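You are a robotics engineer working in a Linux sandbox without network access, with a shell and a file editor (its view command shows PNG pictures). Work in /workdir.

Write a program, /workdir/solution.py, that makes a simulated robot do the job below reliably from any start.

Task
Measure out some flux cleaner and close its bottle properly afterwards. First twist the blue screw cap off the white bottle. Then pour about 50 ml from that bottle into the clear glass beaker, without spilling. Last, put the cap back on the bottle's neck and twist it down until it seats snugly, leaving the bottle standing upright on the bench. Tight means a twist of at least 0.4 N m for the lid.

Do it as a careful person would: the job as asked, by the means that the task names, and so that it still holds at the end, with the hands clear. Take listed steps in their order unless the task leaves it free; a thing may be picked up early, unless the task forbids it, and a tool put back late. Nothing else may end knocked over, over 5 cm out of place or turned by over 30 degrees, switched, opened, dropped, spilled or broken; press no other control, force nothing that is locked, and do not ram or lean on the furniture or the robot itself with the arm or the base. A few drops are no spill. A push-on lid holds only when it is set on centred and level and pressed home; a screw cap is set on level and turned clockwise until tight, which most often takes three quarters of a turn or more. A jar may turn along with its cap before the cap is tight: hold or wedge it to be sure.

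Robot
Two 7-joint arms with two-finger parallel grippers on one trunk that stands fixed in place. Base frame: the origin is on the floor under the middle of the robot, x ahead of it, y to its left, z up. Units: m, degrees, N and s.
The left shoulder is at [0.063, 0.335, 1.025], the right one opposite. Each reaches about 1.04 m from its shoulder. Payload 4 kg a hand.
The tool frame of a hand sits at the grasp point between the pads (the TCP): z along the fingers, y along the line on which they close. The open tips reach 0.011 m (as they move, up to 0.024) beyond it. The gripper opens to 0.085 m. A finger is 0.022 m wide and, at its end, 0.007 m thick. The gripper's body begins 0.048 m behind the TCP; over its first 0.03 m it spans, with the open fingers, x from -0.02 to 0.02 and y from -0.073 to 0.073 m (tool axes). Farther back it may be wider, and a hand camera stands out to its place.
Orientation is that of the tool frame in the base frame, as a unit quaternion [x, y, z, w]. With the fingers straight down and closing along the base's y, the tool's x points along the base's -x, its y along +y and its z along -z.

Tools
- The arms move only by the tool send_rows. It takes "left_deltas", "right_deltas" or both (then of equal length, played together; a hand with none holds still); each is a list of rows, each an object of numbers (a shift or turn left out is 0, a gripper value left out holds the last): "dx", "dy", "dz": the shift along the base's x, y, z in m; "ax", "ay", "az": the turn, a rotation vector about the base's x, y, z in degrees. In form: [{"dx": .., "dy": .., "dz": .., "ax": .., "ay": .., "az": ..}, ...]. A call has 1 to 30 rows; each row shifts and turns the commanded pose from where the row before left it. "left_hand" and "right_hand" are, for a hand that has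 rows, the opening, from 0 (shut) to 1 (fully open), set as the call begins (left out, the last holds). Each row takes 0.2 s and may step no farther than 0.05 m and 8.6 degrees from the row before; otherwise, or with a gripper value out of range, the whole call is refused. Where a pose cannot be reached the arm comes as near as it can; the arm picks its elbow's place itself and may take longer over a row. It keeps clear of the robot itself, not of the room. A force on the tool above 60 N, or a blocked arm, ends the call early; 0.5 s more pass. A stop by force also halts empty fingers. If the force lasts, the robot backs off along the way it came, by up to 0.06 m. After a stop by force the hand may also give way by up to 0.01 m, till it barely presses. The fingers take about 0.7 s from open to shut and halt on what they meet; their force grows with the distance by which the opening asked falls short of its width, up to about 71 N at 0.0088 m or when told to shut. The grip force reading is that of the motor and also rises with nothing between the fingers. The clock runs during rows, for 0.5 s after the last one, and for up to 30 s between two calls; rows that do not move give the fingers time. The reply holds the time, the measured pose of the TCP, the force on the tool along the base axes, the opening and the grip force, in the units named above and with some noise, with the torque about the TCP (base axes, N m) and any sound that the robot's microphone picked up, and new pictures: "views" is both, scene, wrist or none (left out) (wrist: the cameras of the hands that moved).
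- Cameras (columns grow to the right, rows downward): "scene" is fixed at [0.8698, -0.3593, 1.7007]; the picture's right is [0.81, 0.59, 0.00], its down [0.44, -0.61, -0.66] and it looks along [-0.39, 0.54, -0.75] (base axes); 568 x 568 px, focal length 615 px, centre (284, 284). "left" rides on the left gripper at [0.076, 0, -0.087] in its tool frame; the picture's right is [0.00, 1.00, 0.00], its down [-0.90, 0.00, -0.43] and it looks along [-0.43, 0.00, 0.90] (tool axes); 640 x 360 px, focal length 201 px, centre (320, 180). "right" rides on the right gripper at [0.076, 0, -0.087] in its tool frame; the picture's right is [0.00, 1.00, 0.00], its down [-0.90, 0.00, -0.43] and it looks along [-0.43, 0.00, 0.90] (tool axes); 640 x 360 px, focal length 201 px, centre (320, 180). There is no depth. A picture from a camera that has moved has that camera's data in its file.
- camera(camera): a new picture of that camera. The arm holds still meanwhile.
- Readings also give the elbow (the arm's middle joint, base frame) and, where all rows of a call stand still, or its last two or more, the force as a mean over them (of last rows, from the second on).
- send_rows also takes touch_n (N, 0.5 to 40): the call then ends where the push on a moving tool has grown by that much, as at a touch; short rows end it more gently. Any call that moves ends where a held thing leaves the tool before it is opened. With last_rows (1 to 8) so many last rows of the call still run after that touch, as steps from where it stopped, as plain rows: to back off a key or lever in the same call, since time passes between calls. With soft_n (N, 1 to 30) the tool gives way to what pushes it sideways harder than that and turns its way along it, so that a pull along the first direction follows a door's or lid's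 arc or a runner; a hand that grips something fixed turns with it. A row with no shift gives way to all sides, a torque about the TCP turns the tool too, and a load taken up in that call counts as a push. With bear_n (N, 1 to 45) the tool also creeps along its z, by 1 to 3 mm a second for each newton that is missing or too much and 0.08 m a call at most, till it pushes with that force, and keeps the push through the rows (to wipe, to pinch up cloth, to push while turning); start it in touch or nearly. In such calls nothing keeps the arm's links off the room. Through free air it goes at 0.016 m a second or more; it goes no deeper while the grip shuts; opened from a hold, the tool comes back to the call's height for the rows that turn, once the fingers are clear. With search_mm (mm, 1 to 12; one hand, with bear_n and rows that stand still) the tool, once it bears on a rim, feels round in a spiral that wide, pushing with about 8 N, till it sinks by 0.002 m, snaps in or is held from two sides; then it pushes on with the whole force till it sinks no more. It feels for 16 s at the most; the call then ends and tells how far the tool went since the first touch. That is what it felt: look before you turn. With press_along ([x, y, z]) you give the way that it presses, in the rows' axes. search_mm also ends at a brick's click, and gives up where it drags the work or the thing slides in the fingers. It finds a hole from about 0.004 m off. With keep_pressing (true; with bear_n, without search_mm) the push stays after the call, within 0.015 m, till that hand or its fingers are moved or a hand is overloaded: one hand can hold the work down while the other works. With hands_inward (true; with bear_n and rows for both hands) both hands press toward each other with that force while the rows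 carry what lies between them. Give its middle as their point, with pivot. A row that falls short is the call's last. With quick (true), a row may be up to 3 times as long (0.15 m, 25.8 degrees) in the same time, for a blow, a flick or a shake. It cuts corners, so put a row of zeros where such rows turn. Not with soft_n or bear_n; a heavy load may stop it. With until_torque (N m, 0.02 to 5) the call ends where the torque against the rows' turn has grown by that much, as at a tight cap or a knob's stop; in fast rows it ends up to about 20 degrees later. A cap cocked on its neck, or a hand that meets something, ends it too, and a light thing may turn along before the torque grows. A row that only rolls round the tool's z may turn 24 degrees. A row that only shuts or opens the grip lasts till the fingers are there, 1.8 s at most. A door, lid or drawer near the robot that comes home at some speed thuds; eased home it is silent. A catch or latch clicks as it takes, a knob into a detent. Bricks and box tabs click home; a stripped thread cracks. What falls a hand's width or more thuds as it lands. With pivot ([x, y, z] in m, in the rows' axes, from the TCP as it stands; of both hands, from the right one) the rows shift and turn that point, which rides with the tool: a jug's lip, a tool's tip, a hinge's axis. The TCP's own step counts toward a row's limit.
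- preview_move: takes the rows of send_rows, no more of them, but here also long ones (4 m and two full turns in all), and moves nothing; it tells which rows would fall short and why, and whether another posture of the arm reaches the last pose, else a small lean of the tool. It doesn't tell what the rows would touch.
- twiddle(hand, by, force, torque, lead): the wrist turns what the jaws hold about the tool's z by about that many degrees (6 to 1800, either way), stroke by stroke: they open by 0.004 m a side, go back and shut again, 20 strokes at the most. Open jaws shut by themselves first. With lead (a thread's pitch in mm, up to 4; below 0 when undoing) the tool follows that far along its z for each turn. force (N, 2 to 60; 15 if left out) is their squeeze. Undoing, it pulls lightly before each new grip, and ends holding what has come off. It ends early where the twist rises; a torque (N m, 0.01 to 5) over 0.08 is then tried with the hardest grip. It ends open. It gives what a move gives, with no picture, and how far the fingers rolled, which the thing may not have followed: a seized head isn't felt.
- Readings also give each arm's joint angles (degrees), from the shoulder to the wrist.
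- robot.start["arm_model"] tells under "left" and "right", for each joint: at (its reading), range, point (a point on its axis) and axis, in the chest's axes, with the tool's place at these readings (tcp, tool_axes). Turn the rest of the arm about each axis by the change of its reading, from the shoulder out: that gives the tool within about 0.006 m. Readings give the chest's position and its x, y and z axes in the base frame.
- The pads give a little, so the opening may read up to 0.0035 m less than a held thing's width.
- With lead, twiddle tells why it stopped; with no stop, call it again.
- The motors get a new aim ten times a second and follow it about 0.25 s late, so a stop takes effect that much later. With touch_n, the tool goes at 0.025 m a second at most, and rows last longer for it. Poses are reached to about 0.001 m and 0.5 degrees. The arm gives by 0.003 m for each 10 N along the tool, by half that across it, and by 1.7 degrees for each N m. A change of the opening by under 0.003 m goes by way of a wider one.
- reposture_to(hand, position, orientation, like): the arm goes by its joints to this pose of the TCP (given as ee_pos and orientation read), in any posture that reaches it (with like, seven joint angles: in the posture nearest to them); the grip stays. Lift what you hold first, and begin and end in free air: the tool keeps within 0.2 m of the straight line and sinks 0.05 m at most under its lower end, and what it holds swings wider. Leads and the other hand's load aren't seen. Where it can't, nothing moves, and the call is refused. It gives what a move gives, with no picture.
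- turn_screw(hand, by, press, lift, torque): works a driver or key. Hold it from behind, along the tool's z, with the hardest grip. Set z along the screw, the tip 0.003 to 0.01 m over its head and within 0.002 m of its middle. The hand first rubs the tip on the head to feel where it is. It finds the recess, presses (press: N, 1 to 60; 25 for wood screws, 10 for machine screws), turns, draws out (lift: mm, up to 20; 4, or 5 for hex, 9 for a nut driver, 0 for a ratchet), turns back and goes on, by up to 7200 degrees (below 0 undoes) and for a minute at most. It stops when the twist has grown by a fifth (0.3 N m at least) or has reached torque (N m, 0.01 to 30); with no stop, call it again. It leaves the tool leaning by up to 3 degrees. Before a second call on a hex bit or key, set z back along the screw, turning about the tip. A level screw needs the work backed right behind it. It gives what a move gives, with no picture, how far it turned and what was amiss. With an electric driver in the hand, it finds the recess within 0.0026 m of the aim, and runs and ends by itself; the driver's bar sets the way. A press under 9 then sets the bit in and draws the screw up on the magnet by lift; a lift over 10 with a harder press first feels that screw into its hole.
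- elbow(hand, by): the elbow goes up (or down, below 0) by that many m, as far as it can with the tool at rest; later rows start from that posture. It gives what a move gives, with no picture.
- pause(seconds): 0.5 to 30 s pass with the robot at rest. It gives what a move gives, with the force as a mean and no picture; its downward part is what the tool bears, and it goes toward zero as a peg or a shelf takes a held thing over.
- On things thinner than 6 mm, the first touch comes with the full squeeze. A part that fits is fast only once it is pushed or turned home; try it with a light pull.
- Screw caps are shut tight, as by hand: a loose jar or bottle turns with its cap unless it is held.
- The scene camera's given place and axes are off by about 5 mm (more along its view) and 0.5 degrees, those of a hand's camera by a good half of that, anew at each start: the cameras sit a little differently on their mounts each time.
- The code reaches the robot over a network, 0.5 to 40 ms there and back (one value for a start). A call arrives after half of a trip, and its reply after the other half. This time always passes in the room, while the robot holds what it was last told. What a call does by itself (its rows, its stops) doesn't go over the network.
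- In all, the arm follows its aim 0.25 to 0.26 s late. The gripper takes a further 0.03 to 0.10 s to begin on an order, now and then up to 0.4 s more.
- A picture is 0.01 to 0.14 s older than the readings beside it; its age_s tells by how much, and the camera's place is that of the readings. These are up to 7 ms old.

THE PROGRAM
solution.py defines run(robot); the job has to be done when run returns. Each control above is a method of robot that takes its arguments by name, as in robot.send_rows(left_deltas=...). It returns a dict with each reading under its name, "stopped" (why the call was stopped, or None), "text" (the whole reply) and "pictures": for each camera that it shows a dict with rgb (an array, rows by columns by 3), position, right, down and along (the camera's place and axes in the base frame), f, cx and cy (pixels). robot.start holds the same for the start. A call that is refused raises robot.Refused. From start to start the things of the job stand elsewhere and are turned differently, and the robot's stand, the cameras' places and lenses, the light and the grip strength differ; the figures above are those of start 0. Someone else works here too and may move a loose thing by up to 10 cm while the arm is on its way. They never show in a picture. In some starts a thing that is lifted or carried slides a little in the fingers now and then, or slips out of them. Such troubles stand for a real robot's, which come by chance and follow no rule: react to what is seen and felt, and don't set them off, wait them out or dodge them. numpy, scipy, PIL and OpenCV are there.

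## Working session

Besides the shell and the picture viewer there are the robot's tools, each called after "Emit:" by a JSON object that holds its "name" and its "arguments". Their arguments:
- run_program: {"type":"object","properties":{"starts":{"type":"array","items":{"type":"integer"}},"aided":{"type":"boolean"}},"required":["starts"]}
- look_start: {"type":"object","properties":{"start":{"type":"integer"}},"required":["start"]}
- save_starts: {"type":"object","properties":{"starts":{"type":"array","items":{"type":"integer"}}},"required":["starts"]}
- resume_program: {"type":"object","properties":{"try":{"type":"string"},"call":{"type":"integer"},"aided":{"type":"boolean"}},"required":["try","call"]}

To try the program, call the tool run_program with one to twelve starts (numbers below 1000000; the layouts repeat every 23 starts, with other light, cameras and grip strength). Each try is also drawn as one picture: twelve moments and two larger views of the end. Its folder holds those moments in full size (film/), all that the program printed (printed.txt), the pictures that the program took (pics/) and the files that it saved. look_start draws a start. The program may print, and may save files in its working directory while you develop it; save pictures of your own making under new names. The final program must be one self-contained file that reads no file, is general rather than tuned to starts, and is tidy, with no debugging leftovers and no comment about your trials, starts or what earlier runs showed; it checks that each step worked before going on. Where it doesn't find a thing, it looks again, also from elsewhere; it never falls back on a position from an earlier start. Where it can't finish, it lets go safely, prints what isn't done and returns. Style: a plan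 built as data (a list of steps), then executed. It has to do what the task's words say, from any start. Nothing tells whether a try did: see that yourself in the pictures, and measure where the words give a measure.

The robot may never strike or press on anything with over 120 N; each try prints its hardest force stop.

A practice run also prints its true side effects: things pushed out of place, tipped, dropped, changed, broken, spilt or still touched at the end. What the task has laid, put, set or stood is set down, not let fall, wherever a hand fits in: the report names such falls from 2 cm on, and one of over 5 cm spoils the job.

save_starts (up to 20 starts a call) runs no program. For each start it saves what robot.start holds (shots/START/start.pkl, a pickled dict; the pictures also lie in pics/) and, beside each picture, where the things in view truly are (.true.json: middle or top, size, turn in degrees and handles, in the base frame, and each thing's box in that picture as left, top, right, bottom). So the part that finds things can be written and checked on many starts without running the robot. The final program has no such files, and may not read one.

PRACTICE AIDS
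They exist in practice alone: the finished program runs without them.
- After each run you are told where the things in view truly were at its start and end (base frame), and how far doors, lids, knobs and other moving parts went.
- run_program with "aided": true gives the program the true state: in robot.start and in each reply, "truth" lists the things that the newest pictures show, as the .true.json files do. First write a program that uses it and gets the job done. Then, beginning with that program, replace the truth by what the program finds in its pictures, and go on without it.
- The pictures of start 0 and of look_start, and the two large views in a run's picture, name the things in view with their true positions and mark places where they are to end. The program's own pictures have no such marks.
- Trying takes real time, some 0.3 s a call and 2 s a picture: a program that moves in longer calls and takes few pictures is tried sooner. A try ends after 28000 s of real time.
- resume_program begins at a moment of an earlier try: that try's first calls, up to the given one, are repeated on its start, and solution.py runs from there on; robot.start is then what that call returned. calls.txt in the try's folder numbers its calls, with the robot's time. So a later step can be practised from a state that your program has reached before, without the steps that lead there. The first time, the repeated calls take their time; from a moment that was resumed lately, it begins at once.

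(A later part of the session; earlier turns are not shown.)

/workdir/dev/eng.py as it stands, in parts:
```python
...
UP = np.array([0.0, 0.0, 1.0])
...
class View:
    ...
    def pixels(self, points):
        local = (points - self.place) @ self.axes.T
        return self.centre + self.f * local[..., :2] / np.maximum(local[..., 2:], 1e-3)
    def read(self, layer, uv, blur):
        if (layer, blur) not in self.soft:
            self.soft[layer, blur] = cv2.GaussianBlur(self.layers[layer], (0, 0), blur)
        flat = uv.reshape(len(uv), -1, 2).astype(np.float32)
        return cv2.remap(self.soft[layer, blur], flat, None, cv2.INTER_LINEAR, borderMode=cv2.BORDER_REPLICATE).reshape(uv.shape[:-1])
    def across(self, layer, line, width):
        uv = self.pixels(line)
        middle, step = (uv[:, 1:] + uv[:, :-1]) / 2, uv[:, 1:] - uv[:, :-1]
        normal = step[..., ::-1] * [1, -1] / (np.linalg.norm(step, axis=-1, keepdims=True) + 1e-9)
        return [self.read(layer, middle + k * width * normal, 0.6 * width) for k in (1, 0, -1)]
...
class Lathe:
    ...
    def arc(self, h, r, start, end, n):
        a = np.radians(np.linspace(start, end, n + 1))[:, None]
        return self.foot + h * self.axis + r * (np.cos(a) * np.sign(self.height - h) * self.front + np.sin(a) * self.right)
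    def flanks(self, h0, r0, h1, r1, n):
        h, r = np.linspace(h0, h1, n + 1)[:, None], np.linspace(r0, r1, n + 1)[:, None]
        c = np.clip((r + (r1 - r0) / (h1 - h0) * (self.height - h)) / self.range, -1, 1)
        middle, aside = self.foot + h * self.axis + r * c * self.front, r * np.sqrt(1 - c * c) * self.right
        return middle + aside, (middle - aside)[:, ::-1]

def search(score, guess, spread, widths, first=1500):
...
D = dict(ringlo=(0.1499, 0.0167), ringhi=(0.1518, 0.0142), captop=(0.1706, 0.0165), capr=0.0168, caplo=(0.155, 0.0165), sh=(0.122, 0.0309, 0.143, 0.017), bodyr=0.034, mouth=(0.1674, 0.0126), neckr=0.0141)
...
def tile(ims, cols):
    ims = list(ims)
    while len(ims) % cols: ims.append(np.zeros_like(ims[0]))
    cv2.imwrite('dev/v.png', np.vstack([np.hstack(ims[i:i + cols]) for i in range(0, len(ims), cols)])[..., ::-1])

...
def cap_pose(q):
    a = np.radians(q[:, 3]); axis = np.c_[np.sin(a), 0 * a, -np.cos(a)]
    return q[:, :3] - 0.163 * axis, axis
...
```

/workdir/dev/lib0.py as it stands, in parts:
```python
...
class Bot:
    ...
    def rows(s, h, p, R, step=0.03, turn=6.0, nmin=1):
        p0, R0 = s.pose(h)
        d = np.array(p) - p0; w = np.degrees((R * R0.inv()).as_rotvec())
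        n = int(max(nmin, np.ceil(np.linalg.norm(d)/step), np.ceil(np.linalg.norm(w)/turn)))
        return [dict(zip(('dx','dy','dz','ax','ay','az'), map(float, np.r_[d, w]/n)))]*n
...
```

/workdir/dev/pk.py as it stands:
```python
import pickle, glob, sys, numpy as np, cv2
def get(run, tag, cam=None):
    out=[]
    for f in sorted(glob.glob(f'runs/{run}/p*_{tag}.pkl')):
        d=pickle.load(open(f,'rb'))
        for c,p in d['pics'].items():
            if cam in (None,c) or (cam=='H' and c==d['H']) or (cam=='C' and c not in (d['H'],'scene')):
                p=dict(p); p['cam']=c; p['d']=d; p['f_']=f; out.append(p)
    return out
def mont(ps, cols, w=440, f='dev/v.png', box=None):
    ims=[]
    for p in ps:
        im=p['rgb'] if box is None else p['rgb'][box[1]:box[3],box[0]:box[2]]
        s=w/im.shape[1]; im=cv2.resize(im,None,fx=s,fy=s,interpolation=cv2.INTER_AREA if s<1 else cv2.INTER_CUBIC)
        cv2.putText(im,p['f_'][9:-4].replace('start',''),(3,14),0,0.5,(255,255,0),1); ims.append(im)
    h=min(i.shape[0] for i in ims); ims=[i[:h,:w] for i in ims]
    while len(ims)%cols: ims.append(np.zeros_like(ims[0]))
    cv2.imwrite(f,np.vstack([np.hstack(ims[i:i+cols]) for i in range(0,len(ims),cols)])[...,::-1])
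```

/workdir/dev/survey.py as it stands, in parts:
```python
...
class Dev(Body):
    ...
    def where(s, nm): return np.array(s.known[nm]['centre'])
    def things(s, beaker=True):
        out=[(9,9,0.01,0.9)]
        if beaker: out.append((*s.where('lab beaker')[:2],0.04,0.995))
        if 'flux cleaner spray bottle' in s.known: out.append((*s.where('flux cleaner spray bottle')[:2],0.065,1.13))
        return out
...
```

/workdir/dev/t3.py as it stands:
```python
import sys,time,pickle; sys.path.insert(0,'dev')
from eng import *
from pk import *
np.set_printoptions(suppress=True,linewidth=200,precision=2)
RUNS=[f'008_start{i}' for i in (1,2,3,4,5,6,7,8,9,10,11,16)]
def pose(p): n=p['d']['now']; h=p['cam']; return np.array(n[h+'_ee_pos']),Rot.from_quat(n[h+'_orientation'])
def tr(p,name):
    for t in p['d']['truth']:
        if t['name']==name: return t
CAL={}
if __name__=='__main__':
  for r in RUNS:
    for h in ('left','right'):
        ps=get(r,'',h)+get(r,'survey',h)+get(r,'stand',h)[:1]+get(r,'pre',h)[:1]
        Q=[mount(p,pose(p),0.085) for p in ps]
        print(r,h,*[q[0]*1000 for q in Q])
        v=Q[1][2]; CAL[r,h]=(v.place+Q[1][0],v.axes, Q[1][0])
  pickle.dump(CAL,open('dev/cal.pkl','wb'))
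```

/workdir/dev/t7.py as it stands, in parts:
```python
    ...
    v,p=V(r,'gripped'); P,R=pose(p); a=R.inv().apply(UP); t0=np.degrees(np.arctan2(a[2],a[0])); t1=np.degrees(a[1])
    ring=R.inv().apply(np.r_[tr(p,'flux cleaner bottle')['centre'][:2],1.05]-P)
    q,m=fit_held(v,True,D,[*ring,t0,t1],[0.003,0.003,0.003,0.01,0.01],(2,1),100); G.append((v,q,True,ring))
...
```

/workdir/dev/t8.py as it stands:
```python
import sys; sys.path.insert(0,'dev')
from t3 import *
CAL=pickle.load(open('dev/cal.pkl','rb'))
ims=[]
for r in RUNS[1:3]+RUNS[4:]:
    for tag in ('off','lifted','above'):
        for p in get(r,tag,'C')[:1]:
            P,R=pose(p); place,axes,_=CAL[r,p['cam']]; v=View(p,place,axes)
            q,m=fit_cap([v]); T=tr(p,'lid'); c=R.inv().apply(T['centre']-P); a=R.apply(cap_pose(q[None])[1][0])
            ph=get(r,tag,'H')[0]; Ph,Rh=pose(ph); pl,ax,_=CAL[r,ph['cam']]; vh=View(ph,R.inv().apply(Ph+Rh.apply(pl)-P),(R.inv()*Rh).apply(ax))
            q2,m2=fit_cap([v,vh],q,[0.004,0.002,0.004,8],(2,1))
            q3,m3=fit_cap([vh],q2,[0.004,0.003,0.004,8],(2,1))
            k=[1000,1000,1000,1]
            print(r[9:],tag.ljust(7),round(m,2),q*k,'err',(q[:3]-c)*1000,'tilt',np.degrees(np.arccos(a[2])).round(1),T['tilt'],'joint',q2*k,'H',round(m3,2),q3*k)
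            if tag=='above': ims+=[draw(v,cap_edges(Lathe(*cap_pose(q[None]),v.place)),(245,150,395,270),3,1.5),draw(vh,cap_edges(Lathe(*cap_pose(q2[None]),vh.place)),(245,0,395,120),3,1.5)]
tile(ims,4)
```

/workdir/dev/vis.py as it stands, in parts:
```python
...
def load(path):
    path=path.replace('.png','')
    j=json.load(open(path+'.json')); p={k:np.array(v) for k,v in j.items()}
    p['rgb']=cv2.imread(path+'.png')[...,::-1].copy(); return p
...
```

View /workdir/dev/v.png

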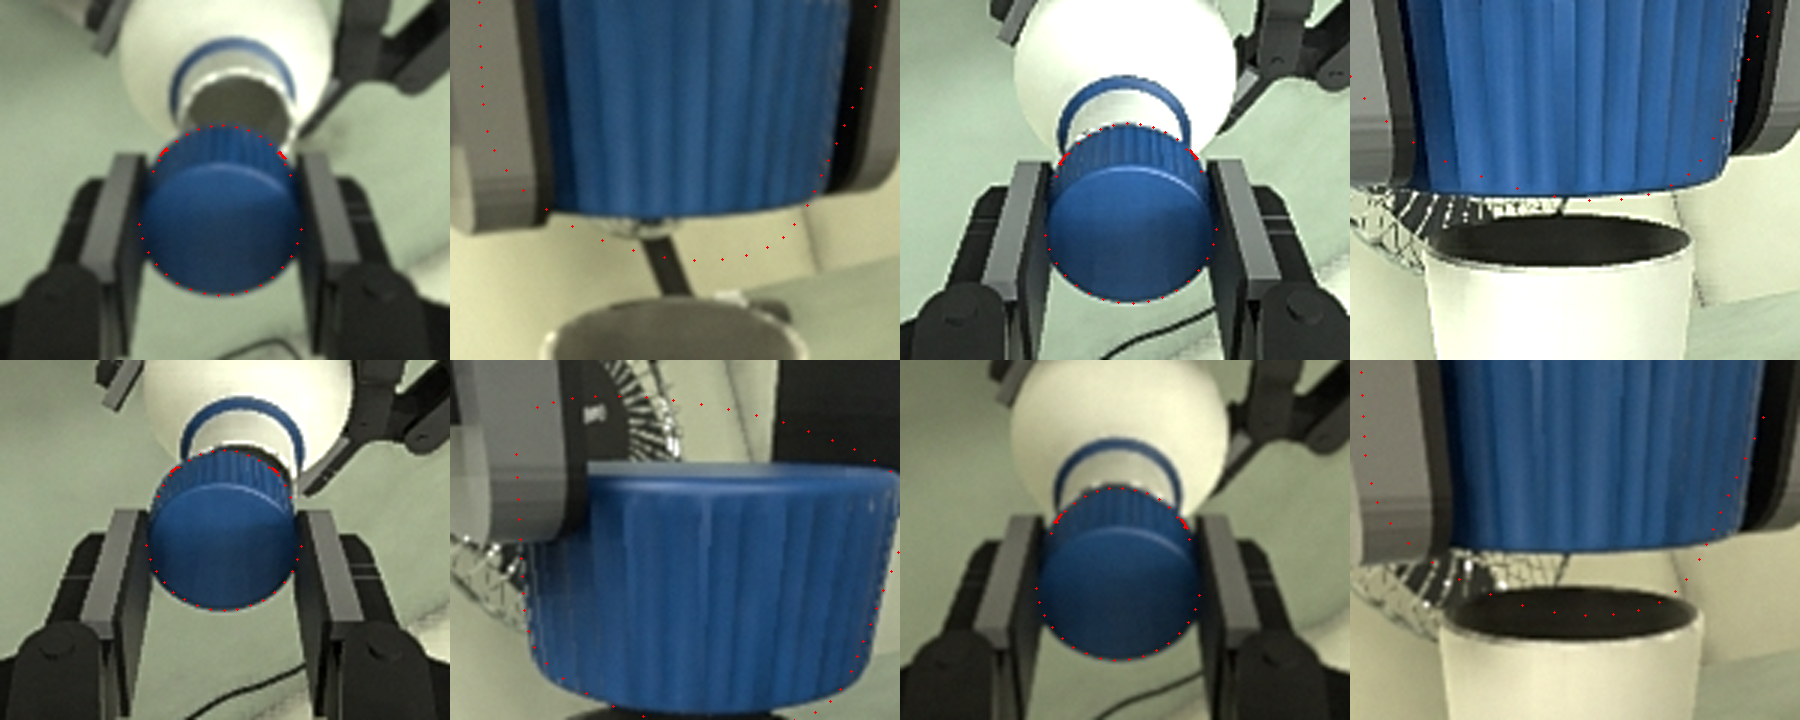

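```bash
cd /workdir; cat >> dev/eng.py <<'E'

def contrasts(view, edges, w):
    out = []
    for layer, sign, line in edges:
        inner, middle, outer = view.across(layer, line, w)
        x = sign * (inner - outer) if sign else 2 * (2 * middle - inner - outer)
        out.append(x / np.sqrt(abs(x) + 0.08))
    return out
BEV = [0.1701, 0.0163]
def cap_top_edges(L):
    return [('blue', 1, L.arc(*D['captop'], 85, 275, 20)), ('blue', 1, L.arc(*D['caplo'], -70, 70, 14)), ('grey', 0, L.arc(*BEV, -65, 65, 20))]
def fit_cap(views, guess=[0, 0, 0.012, 0], spread=[0.014, 0.002, 0.016, 25], widths=(4, 2, 1)):
    def score(q, w):
        return sum(np.hstack(contrasts(v, e(Lathe(*cap_pose(q), v.place)), w)).mean(1) for v, e in views)
    return search(score, guess, spread, widths)
E
sed -i 's/fit_cap(\[v\])/fit_cap([(v,cap_top_edges)])/; s/fit_cap(\[v,vh\]/fit_cap([(v,cap_top_edges),(vh,cap_edges)]/; s/fit_cap(\[vh\]/fit_cap([(vh,cap_edges)]/; s/draw(v,cap_edges/draw(v,cap_top_edges/' dev/t8.py; python dev/t8.py
```

```text
2 off     0.27 [ 2.32  0.18 27.61 25.  ] err [ 2.74  0.75 12.41] tilt 40.6 22 joint [ 3.38  0.14 23.84 31.6 ] H 0.1 [ 4.62  3.14 22.53 23.6 ]
2 lifted  0.27 [-3.07  0.03 17.52 -1.6 ] err [-3.17  0.06  2.89] tilt 21.1 22 joint [-2.82  0.06 17.25 -1.73] H 0.02 [-6.82  1.85 21.25 -6.76]
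2 above   0.27 [-3.34  0.03 17.76 -1.22] err [-2.7   0.04  2.54] tilt 21.3 22 joint [-1.64 -0.73 16.05 -2.76] H 0.14 [-4.44 -3.71 16.31 -0.92]
3 off     0.35 [ 3.32  0.99 27.5  24.98] err [ 1.34  0.91 12.24] tilt 45.2 23 joint [ 2.48  0.79 28.06 29.56] H 0.05 [ 4.04 -1.63 24.06 21.56]
3 lifted  0.23 [10.51  0.42 28.   -4.99] err [ 8.58  1.01 12.47] tilt 18.0 23 joint [ 9.14  1.49 32.   -6.83] H 0.02 [ 11.88   4.49  28.03 -14.79]
5 off     0.38 [ 3.93  0.52 23.95 24.98] err [4.24 0.57 7.9 ] tilt 45.8 21 joint [ 3.32  0.49 24.16 30.26] H 0.06 [ 0.41 -2.   27.64 28.05]
5 lifted  0.26 [-2.96 -0.29 16.98 -1.13] err [-2.18 -0.47  1.55] tilt 20.5 21 joint [-3.15 -0.28 17.16 -0.98] H 0.01 [-7.15  2.6  21.16 -8.57]
6 off     0.4 [ 4.14 -0.46 26.2  25.  ] err [ 3.7  -0.48  9.53] tilt 40.3 22 joint [ 4.37 -0.41 24.43 30.7 ] H 0.14 [ 4.34 -3.38 24.77 38.7 ]
6 lifted  0.37 [-1.01 -0.   16.65 -2.03] err [-1.25 -0.3  -0.37] tilt 20.4 22 joint [-0.86  0.23 16.42 -2.03] H 0.02 [-2.05 -0.67 12.6  -0.15]
6 above   0.39 [ 7.92 -0.89 27.96 24.98] err [ 7.63 -0.47 11.62] tilt 40.2 22 joint [ 7.32 -0.87 28.44 28.03] H 0.1 [10.15  2.13 32.44 35.35]
7 off     0.39 [ 7.6   0.73 27.93 25.  ] err [7.41 1.29 0.43] tilt 40.7 22 joint [ 5.89  0.89 31.92 26.35] H 0.17 [ 8.95  3.49 32.92 34.35]
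7 lifted  0.34 [-0.69  0.33 28.   -1.77] err [-0.55  0.58  0.53] tilt 21.2 22 joint [-0.85  0.45 27.49 -0.19] H 0.19 [-3.73 -2.37 27.48  0.28]
7 above   0.29 [ 9.18  1.84 16.95 25.  ] err [  9.43   2.09 -10.97] tilt 40.7 22 joint [ 6.89  1.5  20.95 29.44] H 0.1 [ 3.69  4.5  23.24 21.45]
8 off     0.3 [ 2.62 -0.46 24.81 25.  ] err [ 3.24 -0.6   9.87] tilt 40.2 22 joint [ 0.09 -0.49 28.8  32.07] H 0.11 [ 3.92  1.04 24.8  40.07]
8 lifted  0.3 [-3.29 -0.12 17.57 -0.96] err [-2.12  0.12  2.75] tilt 21.6 22 joint [-3.28  0.12 17.54 -1.15] H 0.03 [-6.12 -1.1  21.15  6.85]
8 above   0.3 [ 6.71 -0.51 27.99 25.  ] err [ 7.89 -1.02 12.81] tilt 40.3 22 joint [ 6.41 -0.6  28.42 27.06] H 0.08 [ 9.22  2.4  32.42 33.11]
9 off     0.31 [ 8.76  1.06 27.04 24.66] err [3.83 0.44 7.94] tilt 45.0 21 joint [ 7.28  1.01 30.97 25.21] H 0.07 [ 7.7  -1.97 29.6  17.21]
9 lifted  0.15 [14.    0.77 28.   -1.86] err [9.4  0.57 8.91] tilt 20.6 21 joint [13.47  0.91 31.92 -5.38] H 0.01 [ 11.37   3.91  29.55 -12.83]
10 off     0.33 [ 5.81  0.37 25.67 25.  ] err [3.11 0.08 7.16] tilt 45.2 22 joint [ 3.25  0.22 29.65 31.65] H 0.07 [ 6.77  2.26 26.22 39.65]
10 lifted  0.26 [ 0.66  0.42 19.72 -0.21] err [-2.68  0.8   1.72] tilt 21.8 22 joint [ 0.77  0.37 19.57 -0.18] H 0.01 [-2.85 -1.72 19.81 -7.75]
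11 off     0.31 [ 2.1   0.39 27.98 25.  ] err [ 3.89  0.08 11.45] tilt 45.3 22 joint [-0.17  0.36 30.81 32.94] H 0.05 [ 1.33 -2.25 28.21 37.72]
11 lifted  0.27 [-4.47  0.11 18.78 -2.22] err [-2.81 -0.2   2.28] tilt 20.2 22 joint [-3.91  0.13 18.14 -2.79] H 0.01 [-7.75 -2.44 20.88 -7.58]
16 off     0.32 [ 4.39  1.09 25.17 25.  ] err [ 3.84  0.79 11.73] tilt 45.3 22 joint [ 4.73  0.97 23.28 29.66] H 0.05 [ 5.15  2.76 24.1  35.58]
16 lifted  0.28 [-0.63 -0.1  14.57 -1.33] err [-1.57  0.43  0.78] tilt 20.8 22 joint [-0.54 -0.09 14.39 -1.16] H 0.02 [ 3.08 -0.12 11.21 -7.41]
```

View /workdir/dev/v.png

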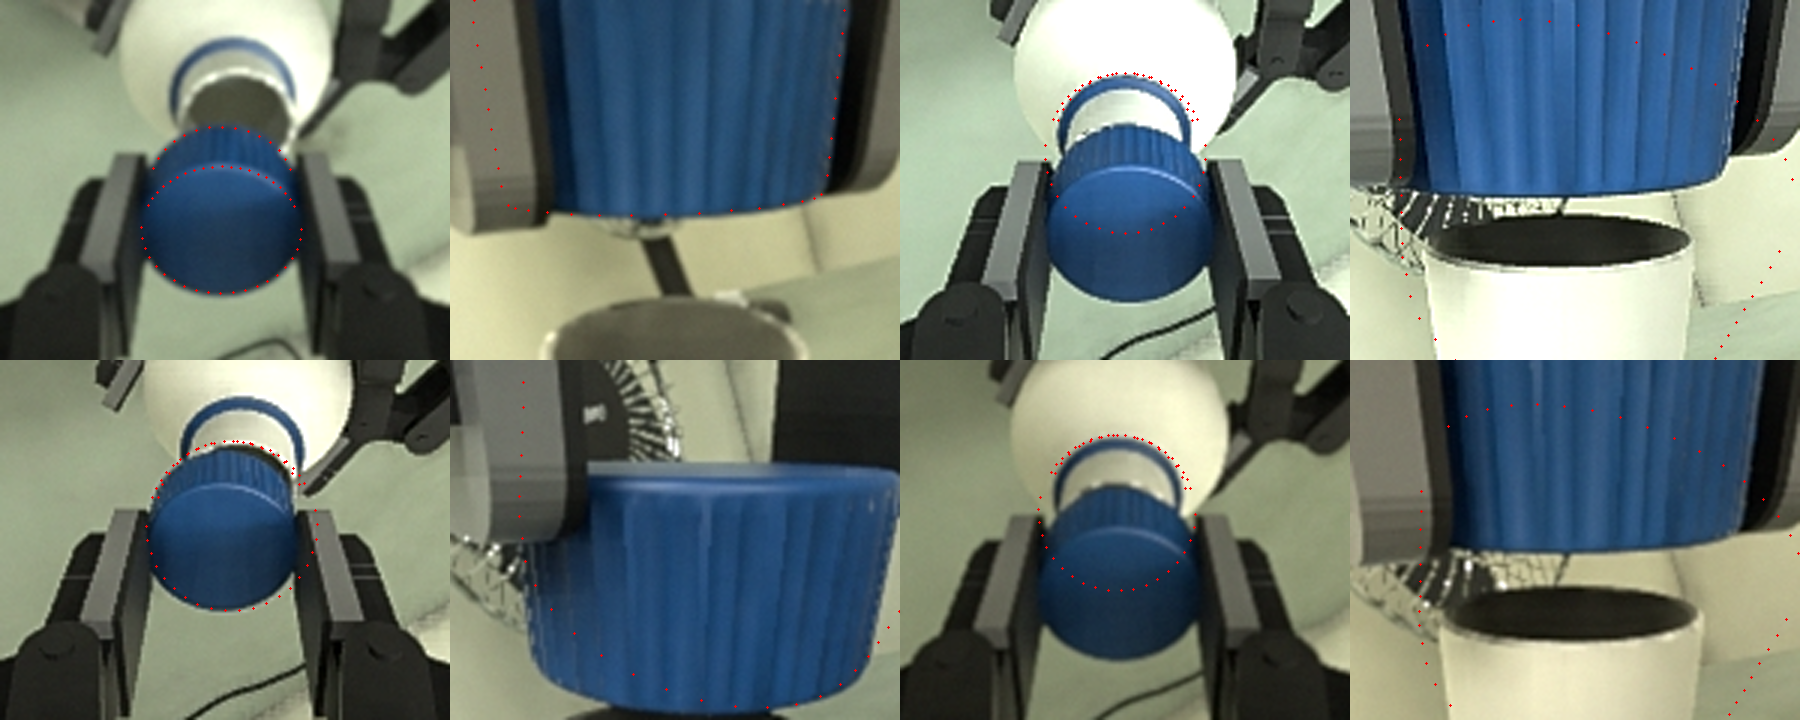

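```bash
cd /workdir; cat >> dev/eng.py <<'E'

def contrasts(view, edges, w):
    out = []
    for layer, sign, line in edges:
        inner, middle, outer = view.across(layer, line, w)
        if sign == 2: out.append(0.5 * np.tanh(middle / 0.1)); continue
        x = sign * (inner - outer) if sign else np.clip(2 * middle - inner - outer, -0.15, 0.15)
        out.append(x / np.sqrt(abs(x) + 0.08))
    return out
def cap_top_edges(L):
    return [('blue', 1, L.arc(*D['captop'], 85, 275, 20)), ('blue', 1, L.arc(*D['caplo'], -70, 70, 14)), ('grey', 0, L.arc(*BEV, -65, 65, 20)),
      ('blue', 2, L.arc(0.171, 0.012, 0, 360, 12)), ('blue', 2, L.arc(0.16, 0.0168, -50, 50, 8)), ('blue', 2, L.arc(0.167, 0.0168, -50, 50, 8))]
def fit_cap(views, guess=[0, 0, 0.012, 0], spread=[0.014, 0.002, 0.016, 25], widths=(3, 1.5, 1)):
    def score(q, w):
        return sum(np.hstack(contrasts(v, e(Lathe(*cap_pose(q), v.place)), w)).mean(1) for v, e in views)
    return search(score, guess, spread, widths)
E
sed -i "s/('off','lifted','above')/('off','lifted','away','above')/; s/\[0.004,0.002,0.004,8\],(2,1)/[0.006,0.002,0.006,8],(4,2,1)/" dev/t8.py; python dev/t8.py | cut -c1-150
```

```text
2 off     0.32 [-4.11 -0.03 18.77 -0.55] err [-3.7   0.54  3.57] tilt 21.6 22 joint [-2.16 -0.66 16.82 -3.32] H 0.18 [-0.69 -0.18 15.5   0.03]
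2 lifted  0.33 [-3.05 -0.02 17.51 -1.44] err [-3.15  0.02  2.89] tilt 21.2 22 joint [-3.99 -0.18 19.07 -1.76] H 0.03 [-7.63  1.63 21.7  -4.82]
2 away    0.34 [-3.56 -0.14 17.84 -0.4 ] err [-3.18 -0.01  3.02] tilt 21.9 22 joint [-5.35 -0.09 20.21  0.57] H 0.0 [-4.16 -3.   21.26 -2.68]
2 above   0.33 [-3.21  0.12 17.57 -1.2 ] err [-2.58  0.13  2.35] tilt 21.3 22 joint [-1.61 -0.83 15.97 -2.41] H 0.14 [-4.56 -3.83 16.34 -0.99]
3 off     0.33 [ 0.06 -0.09 15.95 -1.14] err [-1.92 -0.16  0.68] tilt 21.1 23 joint [ 1.44  0.19 15.46  3.68] H 0.18 [ 2.36 -1.12 15.32  1.48]
3 lifted  0.33 [ 0.14 -0.11 16.02 -1.54] err [-1.79  0.48  0.49] tilt 20.8 23 joint [-1.67 -0.29 18.22  0.4 ] H 0.01 [ 2.25 -2.47 18.83 -6.78]
5 off     0.32 [-3.   -0.28 16.93 -0.9 ] err [-2.68 -0.23  0.89] tilt 20.8 21 joint [-1.53 -0.01 15.88 -2.62] H 0.12 [-1.01 -1.07 15.84 -2.4 ]
5 lifted  0.31 [-2.94 -0.3  16.95 -1.27] err [-2.16 -0.48  1.53] tilt 20.4 21 joint [-5.28 -0.4  19.75  0.95] H 0.01 [-6.8   1.63 23.13 -4.2 ]
6 off     0.35 [-1.79  0.08 17.53 -1.04] err [-2.23  0.06  0.85] tilt 20.9 22 joint [-1.57 -0.33 17.65 -1.42] H 0.25 [-0.14 -0.83 16.79  0.51]
6 lifted  0.37 [-0.73  0.07 16.28 -2.16] err [-0.97 -0.23 -0.74] tilt 20.4 22 joint [-3.46  0.24 19.63  0.57] H 0.02 [-6.59 -0.45 22.31 -7.43]
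6 away    0.38 [-0.89 -0.09 16.45 -1.83] err [-1.2   0.08  0.45] tilt 22.0 22 joint [-1.2  -0.07 16.87 -1.53] H 0.0 [-4.92 -0.05 12.91 -8.44]
6 above   0.36 [-1.36  0.1  16.97 -1.51] err [-1.65  0.52  0.64] tilt 20.6 22 joint [-1.78 -0.08 17.6  -0.74] H 0.18 [-1.16 -2.26 17.83 -1.56]
7 off     0.34 [-1.28  0.22 28.   -0.75] err [-1.47  0.78  0.5 ] tilt 21.7 22 joint [-0.26 -0.92 28.21  1.83] H 0.27 [ 0.98 -0.15 27.74  0.52]
7 lifted  0.36 [-0.6   0.29 28.   -1.64] err [-0.46  0.53  0.53] tilt 21.3 22 joint [-0.36 -0.58 27.42 -0.57] H 0.19 [-3.79 -2.4  27.45  0.13]
7 away    0.37 [ 4.76  0.11 22.68 25.  ] err [ 4.46  0.89 -5.22] tilt 33.0 22 joint [ 4.37  0.05 22.8  28.92] H 0.0 [ 1.21  1.22 26.54 36.92]
7 above   0.36 [-0.46  0.23 27.98 -1.62] err [-0.21  0.48  0.06] tilt 21.3 22 joint [-0.67 -0.22 28.97 -1.57] H 0.29 [ 0.83  0.67 28.    0.87]
8 off     0.33 [-4.16 -0.11 18.48 -0.12] err [-3.55 -0.25  3.54] tilt 21.9 22 joint [-2.23 -0.83 16.31 -1.31] H 0.21 [-2.12 -2.34 16.42 -0.65]
8 lifted  0.34 [-3.36 -0.12 17.73 -1.05] err [-2.19  0.13  2.9 ] tilt 21.6 22 joint [-7.08 -0.47 23.73 -1.61] H 0.04 [-5.63 -0.13 26.55  6.04]
8 away    0.35 [-3.73 -0.18 18.02 -0.41] err [-2.64 -0.24  3.29] tilt 22.4 22 joint [-4.32 -0.09 18.76  0.07] H 0.0 [-2.22  1.62 15.28 -3.28]
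8 above   0.34 [-4.07 -0.18 18.48 -0.28] err [-2.89 -0.68  3.3 ] tilt 21.8 22 joint [-1.24 -1.42 18.03 -7.89] H 0.16 [-3.6  -4.42 16.42  0.11]
9 off     0.32 [ 2.95  0.08 20.09 -2.46] err [-1.98 -0.54  0.99] tilt 20.1 21 joint [ 3.34  0.03 19.36 -2.34] H 0.17 [ 5.7  -0.26 19.15 -0.62]
9 lifted  0.29 [ 2.27  0.32 22.23 -4.19] err [-2.33  0.12  3.14] tilt 18.7 21 joint [ 0.35 -0.02 25.92 -4.67] H 0.01 [ 0.32 -2.77 25.87 -7.07]
10 off     0.3 [-1.38  0.17 22.09  1.94] err [-4.08 -0.11  3.58] tilt 23.6 22 joint [ 1.24  0.34 18.89 -0.35] H 0.16 [ 3.31 -0.38 18.76  0.74]
10 lifted  0.32 [ 1.02  0.4  19.27 -0.55] err [-2.32  0.77  1.27] tilt 21.5 22 joint [-0.82  0.22 21.99  0.22] H 0.01 [-2.31 -2.67 21.22 -7.76]
11 off     0.32 [-5.6   0.03 19.59 -0.32] err [-3.81 -0.28  3.06] tilt 21.8 22 joint [-2.14  1.28 17.    1.73] H 0.13 [-1.48  0.07 16.98  0.72]
11 lifted  0.33 [-4.26  0.11 18.54 -2.36] err [-2.6  -0.2   2.04] tilt 20.1 22 joint [-4.69  0.23 19.21 -2.25] H 0.01 [-8.69 -0.82 18.5  -7.43]
16 off     0.32 [-1.14 -0.12 15.03 -0.6 ] err [-1.69 -0.42  1.59] tilt 21.4 22 joint [ 1.44  0.2  13.32  1.71] H 0.12 [ 1.97 -1.35 13.39  1.18]
16 lifted  0.33 [-0.46 -0.09 14.32 -1.27] err [-1.41  0.44  0.53] tilt 20.9 22 joint [ 2.48  0.36 10.73 -3.23] H 0.02 [ 4.23 -1.5  14.31 -7.28]
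```

View /workdir/dev/v.png

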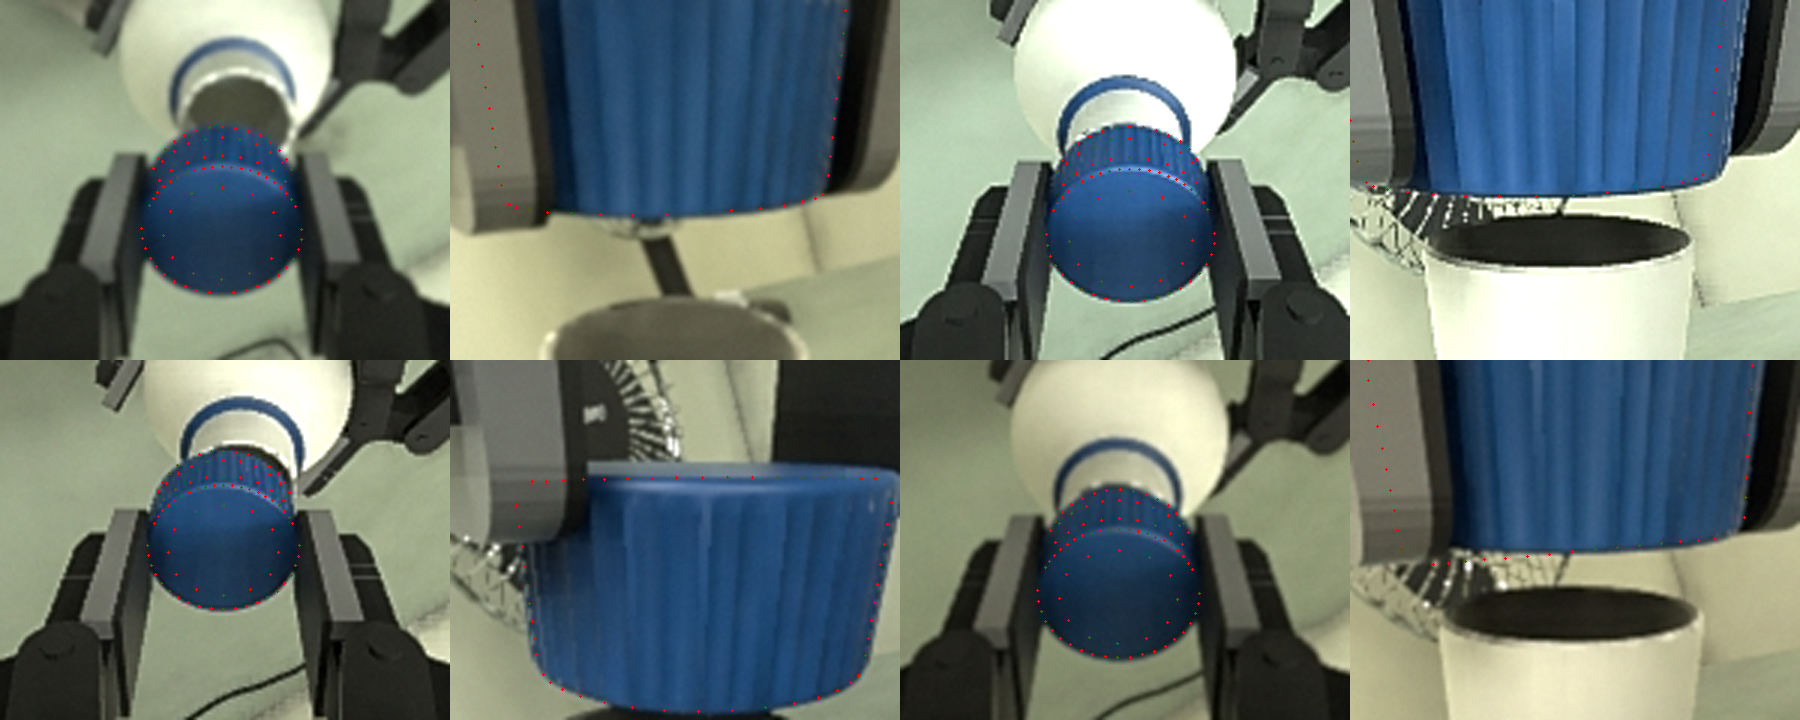

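```bash
cd /workdir; cat > dev/t9.py <<'E'
import sys; sys.path.insert(0,'dev')
from t3 import *
import json
CAL=pickle.load(open('dev/cal.pkl','rb'))
def crop(v,K,S=200):
    c=v.pixels(np.r_[K[:2],0.947]); r=v.f*0.085/np.linalg.norm(K-v.place)*1.15
    M=np.array([[2*r/S,0,c[0]-r],[0,2*r/S,c[1]-r]]); im=cv2.warpAffine(v.rgb,M,(S,S),flags=cv2.INTER_CUBIC|cv2.WARP_INVERSE_MAP)
    return np.clip(im*150/np.median(im),0,255).astype(np.uint8)
ims=[]
for s in range(27):
    d=pickle.load(open(f'shots/{s}/start.pkl','rb')); T=json.load(open(glob.glob(f'shots/{s}/pics/*scene.true.json')[0]))
    T=T if isinstance(T,list) else T['things']
    K=[t for t in T if t['name']=='lab beaker']
    if K: ims.append(crop(View(d['pictures']['scene']),np.array(K[0]['centre'])))
    else: print('none',s)
for tag in ('stand','near'):
  for r in RUNS:
    for p in get(r,tag,'H')[:1]:
        T=tr(p,'lab beaker')
        if T: ims.append(crop(View(p),np.array(T['centre'])))
tile(ims,9)
E
python dev/t9.py
```

```text
/workdir/dev/t9.py:8: RuntimeWarning: invalid value encountered in divide
  return np.clip(im*150/np.median(im),0,255).astype(np.uint8)
/workdir/dev/t9.py:8: RuntimeWarning: invalid value encountered in cast
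  return np.clip(im*150/np.median(im),0,255).astype(np.uint8)
```

View /workdir/dev/v.png

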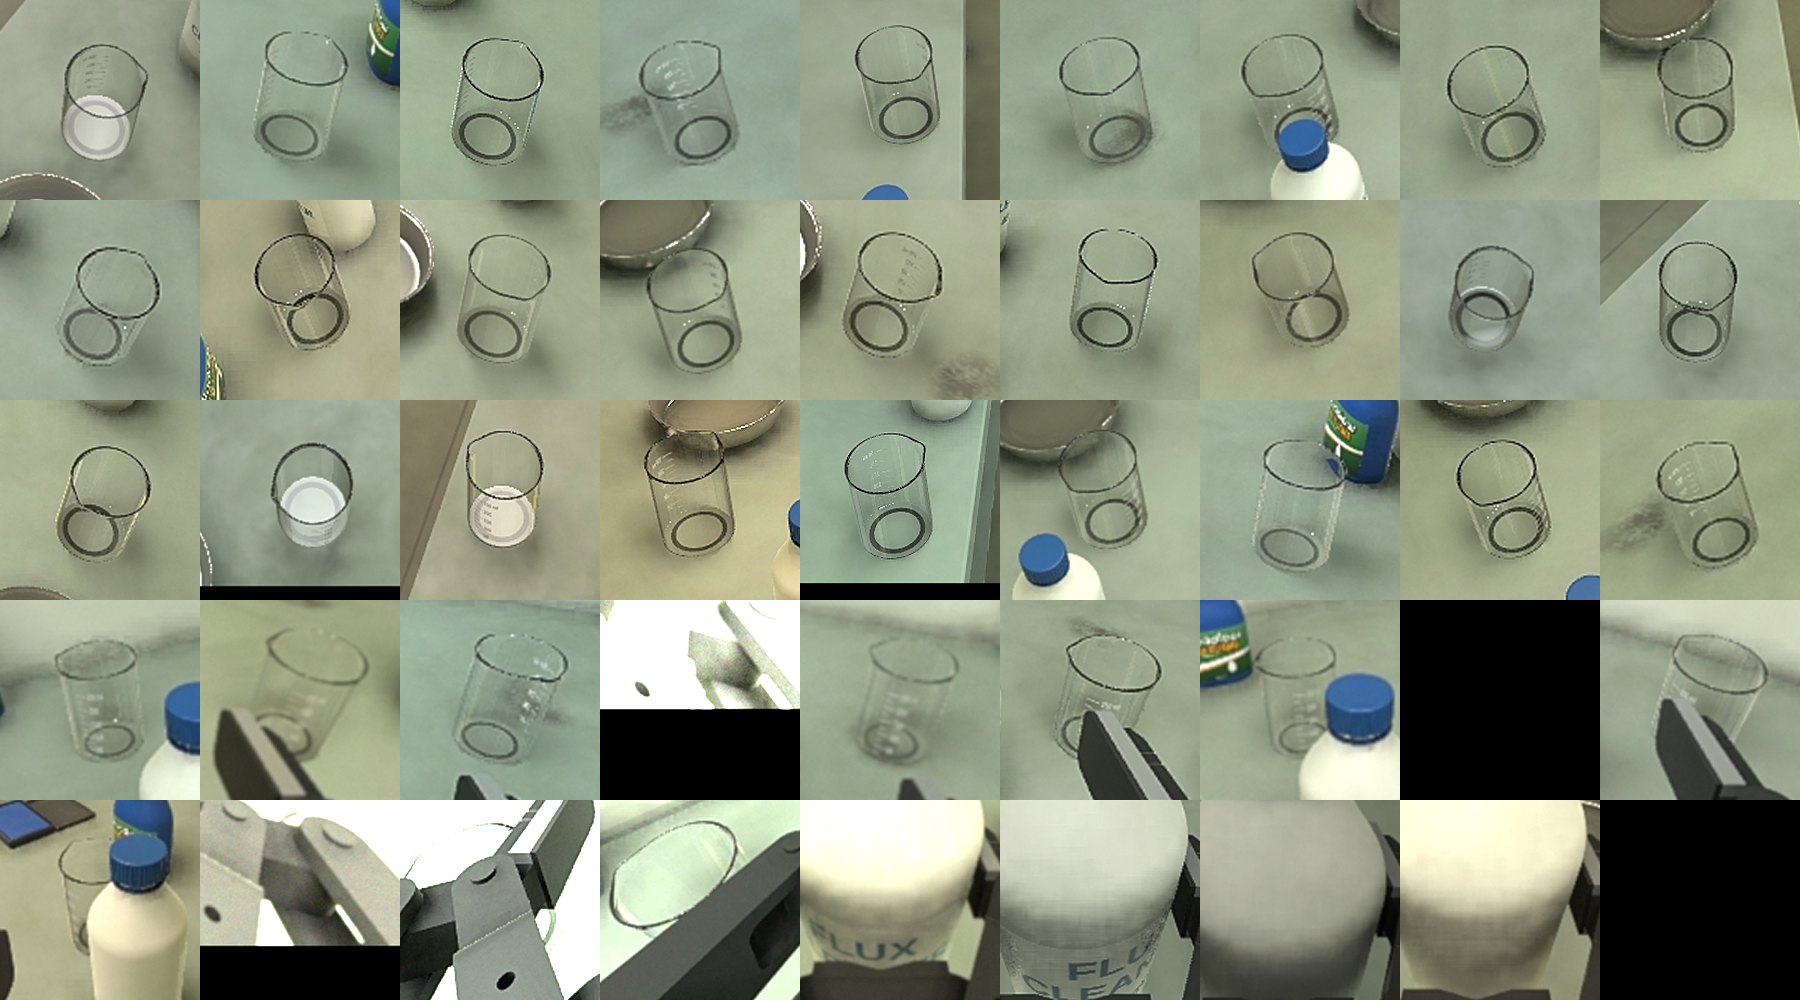

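```bash
cd /workdir; cat >> dev/eng.py <<'E'

from scipy.ndimage import maximum_filter
BENCH = 0.9
XS, YS = np.arange(0.45, 1.3, 0.004), np.arange(-0.5, 0.55, 0.004)
GRID = np.stack(np.broadcast_arrays(XS[:, None], YS, BENCH), -1)
def upright(view, feet): return Lathe(feet, np.broadcast_to(UP, feet.shape), view.place)
def groove(view, line, w):
    inner, middle, outer = view.across('grey', line, w)
    side = np.minimum(inner, outer)
    return np.tanh((side - middle) / (0.06 * side + 0.01))
def beaker_mark(view, feet, w, floor=(0.002, 0.0255)):
    L = upright(view, feet)
    return 0.6 * groove(view, L.arc(0.095, 0.0355, 0, 360, 28), w).mean(1) + 0.4 * groove(view, L.arc(*floor, 0, 360, 16), w).mean(1)
def chart(view, mark):
    return np.concatenate([mark(view, rows.reshape(-1, 3)) for rows in np.array_split(GRID, 12)]).reshape(GRID.shape[:2])
def inside(view, points):
    uv = view.pixels(points); return ((uv > 0) & (uv < 2 * view.centre)).all(-1)
def bottle_mark(view, feet):
    L = upright(view, feet)
    def blue(line): return np.clip(view.read('blue', view.pixels(line), 0.8) / 0.25, 0, 1)
    cap = blue(L.arc(0.165, 0.009, 0, 360, 6)).mean(1)
    round_ = blue(L.arc(0.165, 0.03, 60, 300, 8)).mean(1)
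    body = np.concatenate([L.arc(h, r, -50, 50, 3) for h, r in ((0.13, 0.026), (0.118, 0.033), (0.1, 0.034))], 1)
    beside = np.concatenate(L.flanks(0.06, 0.045, 0.12, 0.045, 3), 1)
    g = view.read('grey', view.pixels(body), 0.8); b = view.read('grey', view.pixels(beside), 0.8)
    white = (np.clip((g - 0.6) / 0.3, 0, 1) * (1 - blue(body))).mean(1)
    stands = np.clip((np.median(g, 1, keepdims=True) - b) / 0.15, 0, 1).mean(1)
    return cap * white * (1 - 0.5 * round_) * (0.6 + 0.4 * stands) * inside(view, feet + 0.165 * UP)
def spray_mark(view, feet):
    line = feet[:, None] + np.linspace(0.095, 0.165, 8)[:, None] * UP
    return (np.clip(view.read('blue', view.pixels(line), 1.5) / 0.25, 0, 1) * inside(view, line)).mean(1)
E
cat > dev/t10.py <<'E'
import sys; sys.path.insert(0,'dev')
from t3 import *
import json
from multiprocessing import Pool
def rep(M,K):
    d=np.linalg.norm(GRID[...,:2]-K[:2],axis=-1); near=np.where(d<0.03,M,-9); far=np.where(d>0.04,M,-9)
    i=np.unravel_index(near.argmax(),M.shape); j=np.unravel_index(far.argmax(),M.shape)
    return f"{near.max():.2f} {(GRID[i][:2]-K[:2])*1000//1} vs {far.max():.2f} {GRID[j][:2]}"
def f(s):
    d=pickle.load(open(f'shots/{s}/start.pkl','rb')); T=json.load(open(glob.glob(f'shots/{s}/pics/*scene.true.json')[0]))
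    T=T if isinstance(T,list) else T['things']; T={t['name']:np.array(t['centre']) for t in T}
    v=View(d['pictures']['scene']); t=time.time()
    o=f"{s} K "+rep(chart(v,lambda v,q:beaker_mark(v,q,2.0)),T['lab beaker'])+' | B '+rep(chart(v,bottle_mark),T['flux cleaner bottle'])
    if 'flux cleaner spray bottle' in T: o+=' | S '+rep(chart(v,spray_mark),T['flux cleaner spray bottle'])
    return o+f' {time.time()-t:.1f}'
with Pool(2) as P:
    for o in P.map(f,range(40)): print(o)
E
OMP_NUM_THREADS=1 python dev/t10.py
```

```text
0 K -0.11 [-27.   9.] vs 0.01 [0.89 0.19] | B 0.66 [-4.  2.] vs 0.50 [0.89 0.18] 0.8
1 K 0.49 [-2.  2.] vs 0.04 [0.7  0.44] | B 0.58 [2. 7.] vs 0.63 [ 0.99 -0.08] 0.8
2 K -0.01 [-5. -6.] vs 0.01 [0.9  0.43] | B 0.88 [-9.  1.] vs 0.59 [0.8  0.07] 0.9
3 K 0.21 [8. 7.] vs 0.03 [ 0.82 -0.42] | B 0.95 [ 9. -2.] vs 0.38 [0.96 0.2 ] 0.8
4 K 0.05 [  0. -14.] vs 0.00 [0.7 0.5] | B 0.95 [ -6. -12.] vs 0.31 [0.63 0.23] 0.9
5 K 0.12 [-7.  9.] vs 0.21 [ 0.63 -0.42] | B 0.96 [-1.  2.] vs 0.18 [0.9  0.24] 0.8
6 K 0.30 [ 7. -4.] vs 0.00 [ 1.01 -0.49] | B 0.97 [12. -1.] vs 0.23 [0.95 0.23] 0.9
7 K 0.31 [ 1. 11.] vs 0.10 [ 0.74 -0.5 ] | B 0.86 [-1. 12.] vs 0.43 [1.01 0.37] 0.9
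8 K 0.41 [ 3. -4.] vs 0.04 [ 1.  -0.5] | B 0.87 [-2.  2.] vs 0.46 [0.97 0.3 ] 0.8
9 K 0.28 [  5. -10.] vs 0.03 [1.16 0.53] | B 0.82 [-2.  0.] vs 0.49 [0.77 0.21] 0.9
10 K 0.16 [-7. -5.] vs 0.01 [ 0.77 -0.42] | B 0.83 [-3. -1.] vs 0.45 [0.94 0.2 ] 0.9
11 K -0.12 [-2. -3.] vs 0.01 [0.88 0.21] | B 0.74 [-2. 11.] vs 0.66 [ 0.91 -0.08] 0.9
12 K 0.04 [11.  9.] vs 0.00 [1.25 0.48] | B 0.89 [ 9. 11.] vs 0.31 [0.72 0.22] 0.8
13 K 0.29 [-9. -2.] vs 0.06 [0.75 0.39] | B 0.60 [-7. 15.] vs 0.63 [0.75 0.26] 0.7
14 K 0.41 [ 6. 12.] vs 0.02 [0.92 0.15] | B 0.58 [ 6. 15.] vs 0.49 [0.95 0.18] 0.6
15 K 0.32 [-3. -6.] vs 0.00 [1.02 0.53] | B 0.89 [-11.  -3.] vs 0.17 [0.62 0.34] 0.9
16 K 0.07 [  0. -13.] vs 0.00 [1.16 0.42] | B 0.71 [  5. -12.] vs 0.56 [1.   0.28] 0.9
17 K 0.42 [ 1. -8.] vs 0.00 [ 1.21 -0.25] | B 0.77 [-6.  5.] vs 0.59 [0.91 0.18] 0.9
18 K 0.25 [-2. -8.] vs 0.00 [0.68 0.17] | B 0.77 [ 0. -6.] vs 0.48 [0.94 0.01] 0.9
19 K -0.06 [ 7. 10.] vs 0.00 [0.77 0.2 ] | B 0.65 [ 1. 19.] vs 0.61 [1.05 0.02] 0.9
20 K 0.04 [-2.  8.] vs 0.00 [1.  0.3] | B 0.98 [-7. 19.] vs 0.55 [0.92 0.22] 0.6
21 K -0.09 [  1. -12.] vs 0.02 [1.18 0.44] | B 0.76 [-11. -18.] vs 0.28 [0.99 0.1 ] 0.6
22 K -0.09 [-21.  -1.] vs 0.00 [0.71 0.51] | B 0.86 [13. -6.] vs 0.30 [ 0.65 -0.02] 0.6
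23 K 0.46 [-7. -7.] vs 0.00 [1.09 0.2 ] | B 0.93 [-4. -2.] vs 0.15 [0.63 0.33] 0.7
24 K 0.16 [ -6. -10.] vs 0.01 [0.81 0.26] | B 0.72 [-10.   3.] vs 0.57 [0.69 0.01] 0.8
25 K 0.27 [-5.  6.] vs 0.00 [1.11 0.48] | B 0.88 [-1.  1.] vs 0.26 [0.97 0.16] 0.9
26 K 0.68 [-8. 11.] vs 0.02 [ 0.64 -0.46] | B 0.90 [-3.  2.] vs 0.28 [ 0.74 -0.05] 0.9
27 K 0.20 [-4.  2.] vs 0.00 [ 1.02 -0.08] | B 0.92 [-6. 16.] vs 0.43 [0.71 0.32] 0.9
28 K 0.12 [1. 9.] vs 0.26 [ 0.59 -0.46] | B 0.90 [ 7. 10.] vs 0.37 [0.86 0.27] 0.8
29 K 0.29 [-9.  8.] vs 0.00 [ 0.98 -0.36] | B 0.85 [-12.  23.] vs 0.52 [0.93 0.05] 0.8
30 K 0.47 [ 1. -9.] vs 0.03 [0.91 0.52] | B 0.68 [-1.  4.] vs 0.54 [1.  0.1] 0.6
31 K 0.82 [ 3. -4.] vs 0.01 [ 0.81 -0.31] | B 0.89 [ -2. -10.] vs 0.28 [0.76 0.5 ] 0.8
32 K 0.43 [-11.  -6.] vs 0.03 [ 0.64 -0.34] | B 0.89 [-10. -16.] vs 0.31 [1.02 0.27] 0.8
33 K 0.02 [-7. 15.] vs 0.06 [ 0.74 -0.12] | B 0.63 [-15.  19.] vs 0.55 [ 0.85 -0.02] 0.8
34 K -0.08 [-6. -7.] vs 0.01 [0.81 0.52] | B 0.63 [-14.   3.] vs 0.63 [ 0.94 -0.02] 0.8
35 K 0.14 [ 7. -7.] vs 0.02 [ 0.76 -0.3 ] | B 0.87 [ 1. -1.] vs 0.16 [0.74 0.4 ] 0.9
36 K 0.51 [-5.  6.] vs 0.20 [ 0.81 -0.49] | B 0.80 [ 1. -9.] vs 0.18 [0.79 0.1 ] 0.8
37 K 0.27 [ 6. -8.] vs 0.02 [ 0.77 -0.34] | B 0.91 [ 6. -5.] vs 0.41 [0.84 0.39] 0.8
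38 K -0.06 [-19. -10.] vs 0.02 [ 1.29 -0.46] | B 0.88 [-15.  25.] vs 0.52 [0.63 0.18] 0.8
39 K 0.42 [-8. -1.] vs 0.01 [0.93 0.2 ] | B 0.61 [-11.   8.] vs 0.49 [0.93 0.16] 0.7
```

```bash
cd /workdir; cat > dev/t11.py <<'E'
import sys; sys.path.insert(0,'dev')
from t3 import *
import json
CAL=pickle.load(open('dev/cal.pkl','rb'))
def dark(v,line,w):
    a,m,b=v.across('grey',line,w); return np.tanh(((a+b)/2-m)/(a+b)*8).mean(1)
V=[]
for s in range(40):
    d=pickle.load(open(f'shots/{s}/start.pkl','rb')); T=json.load(open(glob.glob(f'shots/{s}/pics/*scene.true.json')[0]))
    T=T if isinstance(T,list) else T['things']; T={t['name']:np.array(t['centre']) for t in T}
    if s<2: print(list(T))
    if s<24: V.append((View(d['pictures']['scene']),np.r_[T['lab beaker'][:2],0.9]))
W=[]
for r in ('008_start2','008_start6','008_start7','008_start8'):
    p=get(r,'view0','H')[0]; P,R=pose(p); pl,ax,_=CAL[r,p['cam']]; W.append((View(p,P+R.apply(pl),R.apply(ax)),np.r_[tr(p,'lab beaker')['centre'][:2],0.9]))
    print(list(t['name'] for t in p['d']['truth']))
for S,w,sp in ((V,1.5,0.025),(W,2,0.008)):
    out=[]
    for v,K in S:
        def sc(q,w_):
            L=upright(v,np.c_[q[:,:2],0*q[:,0]+0.9]); one=np.ones((len(q),1,1))
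            return dark(v,L.arc(q[:,2,None,None],q[:,3,None,None],0,360,40),w*w_)+dark(v,L.arc(0.002,q[:,4,None,None],0,360,30),w*w_*1.5)
        q,m=search(sc,[*K[:2],0.095,0.0355,0.0255],[sp,sp,0.006,0.003,0.004],(1.5,1),3000); out.append(np.r_[(q[:2]-K[:2])*1000,q[2:]*1000,m])
    out=np.array(out); print(np.median(out,0),out.std(0))
print(out)
E
python dev/t11.py
```

```text
['flux cleaner bottle', 'lab beaker']
['flux cleaner bottle', 'lab beaker', 'lot card', 'lid']
['flux cleaner bottle', 'lab beaker', 'lid', 'lot card', 'flux cleaner spray bottle', 'marker pen', 'flux cleaner spray bottle trigger', 'steel parts dish', 'ink pad', 'lot card', 'rubber stamp']
['flux cleaner bottle', 'lab beaker', 'lid', 'flux cleaner spray bottle', 'flux cleaner spray bottle trigger', 'steel parts dish', 'marker pen', 'magnifying glass']
['flux cleaner bottle', 'lab beaker', 'lid', 'ink pad', 'lot card', 'flux cleaner spray bottle', 'flux cleaner spray bottle trigger', 'marker pen', 'magnifying glass', 'steel parts dish']
['flux cleaner bottle', 'lab beaker', 'lid', 'marker pen', 'steel parts dish', 'lot card', 'magnifying glass', 'flux cleaner spray bottle', 'flux cleaner spray bottle trigger', 'ink pad']
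[ 0.22 -2.1  96.19 34.63 24.3   1.18] [5.07 7.72 1.19 0.38 0.88 0.22]
[-1.88  0.68 95.44 34.52 23.89  0.93] [0.68 0.51 0.33 0.27 0.19 0.08]
[[-1.7   0.95 95.35 34.53 23.93  0.85]
 [-2.07  0.42 95.54 34.51 24.28  1.03]
 [-3.23 -0.19 95.61 35.   23.85  0.86]
 [-1.45  1.11 94.78 34.26 23.79  0.99]]
```

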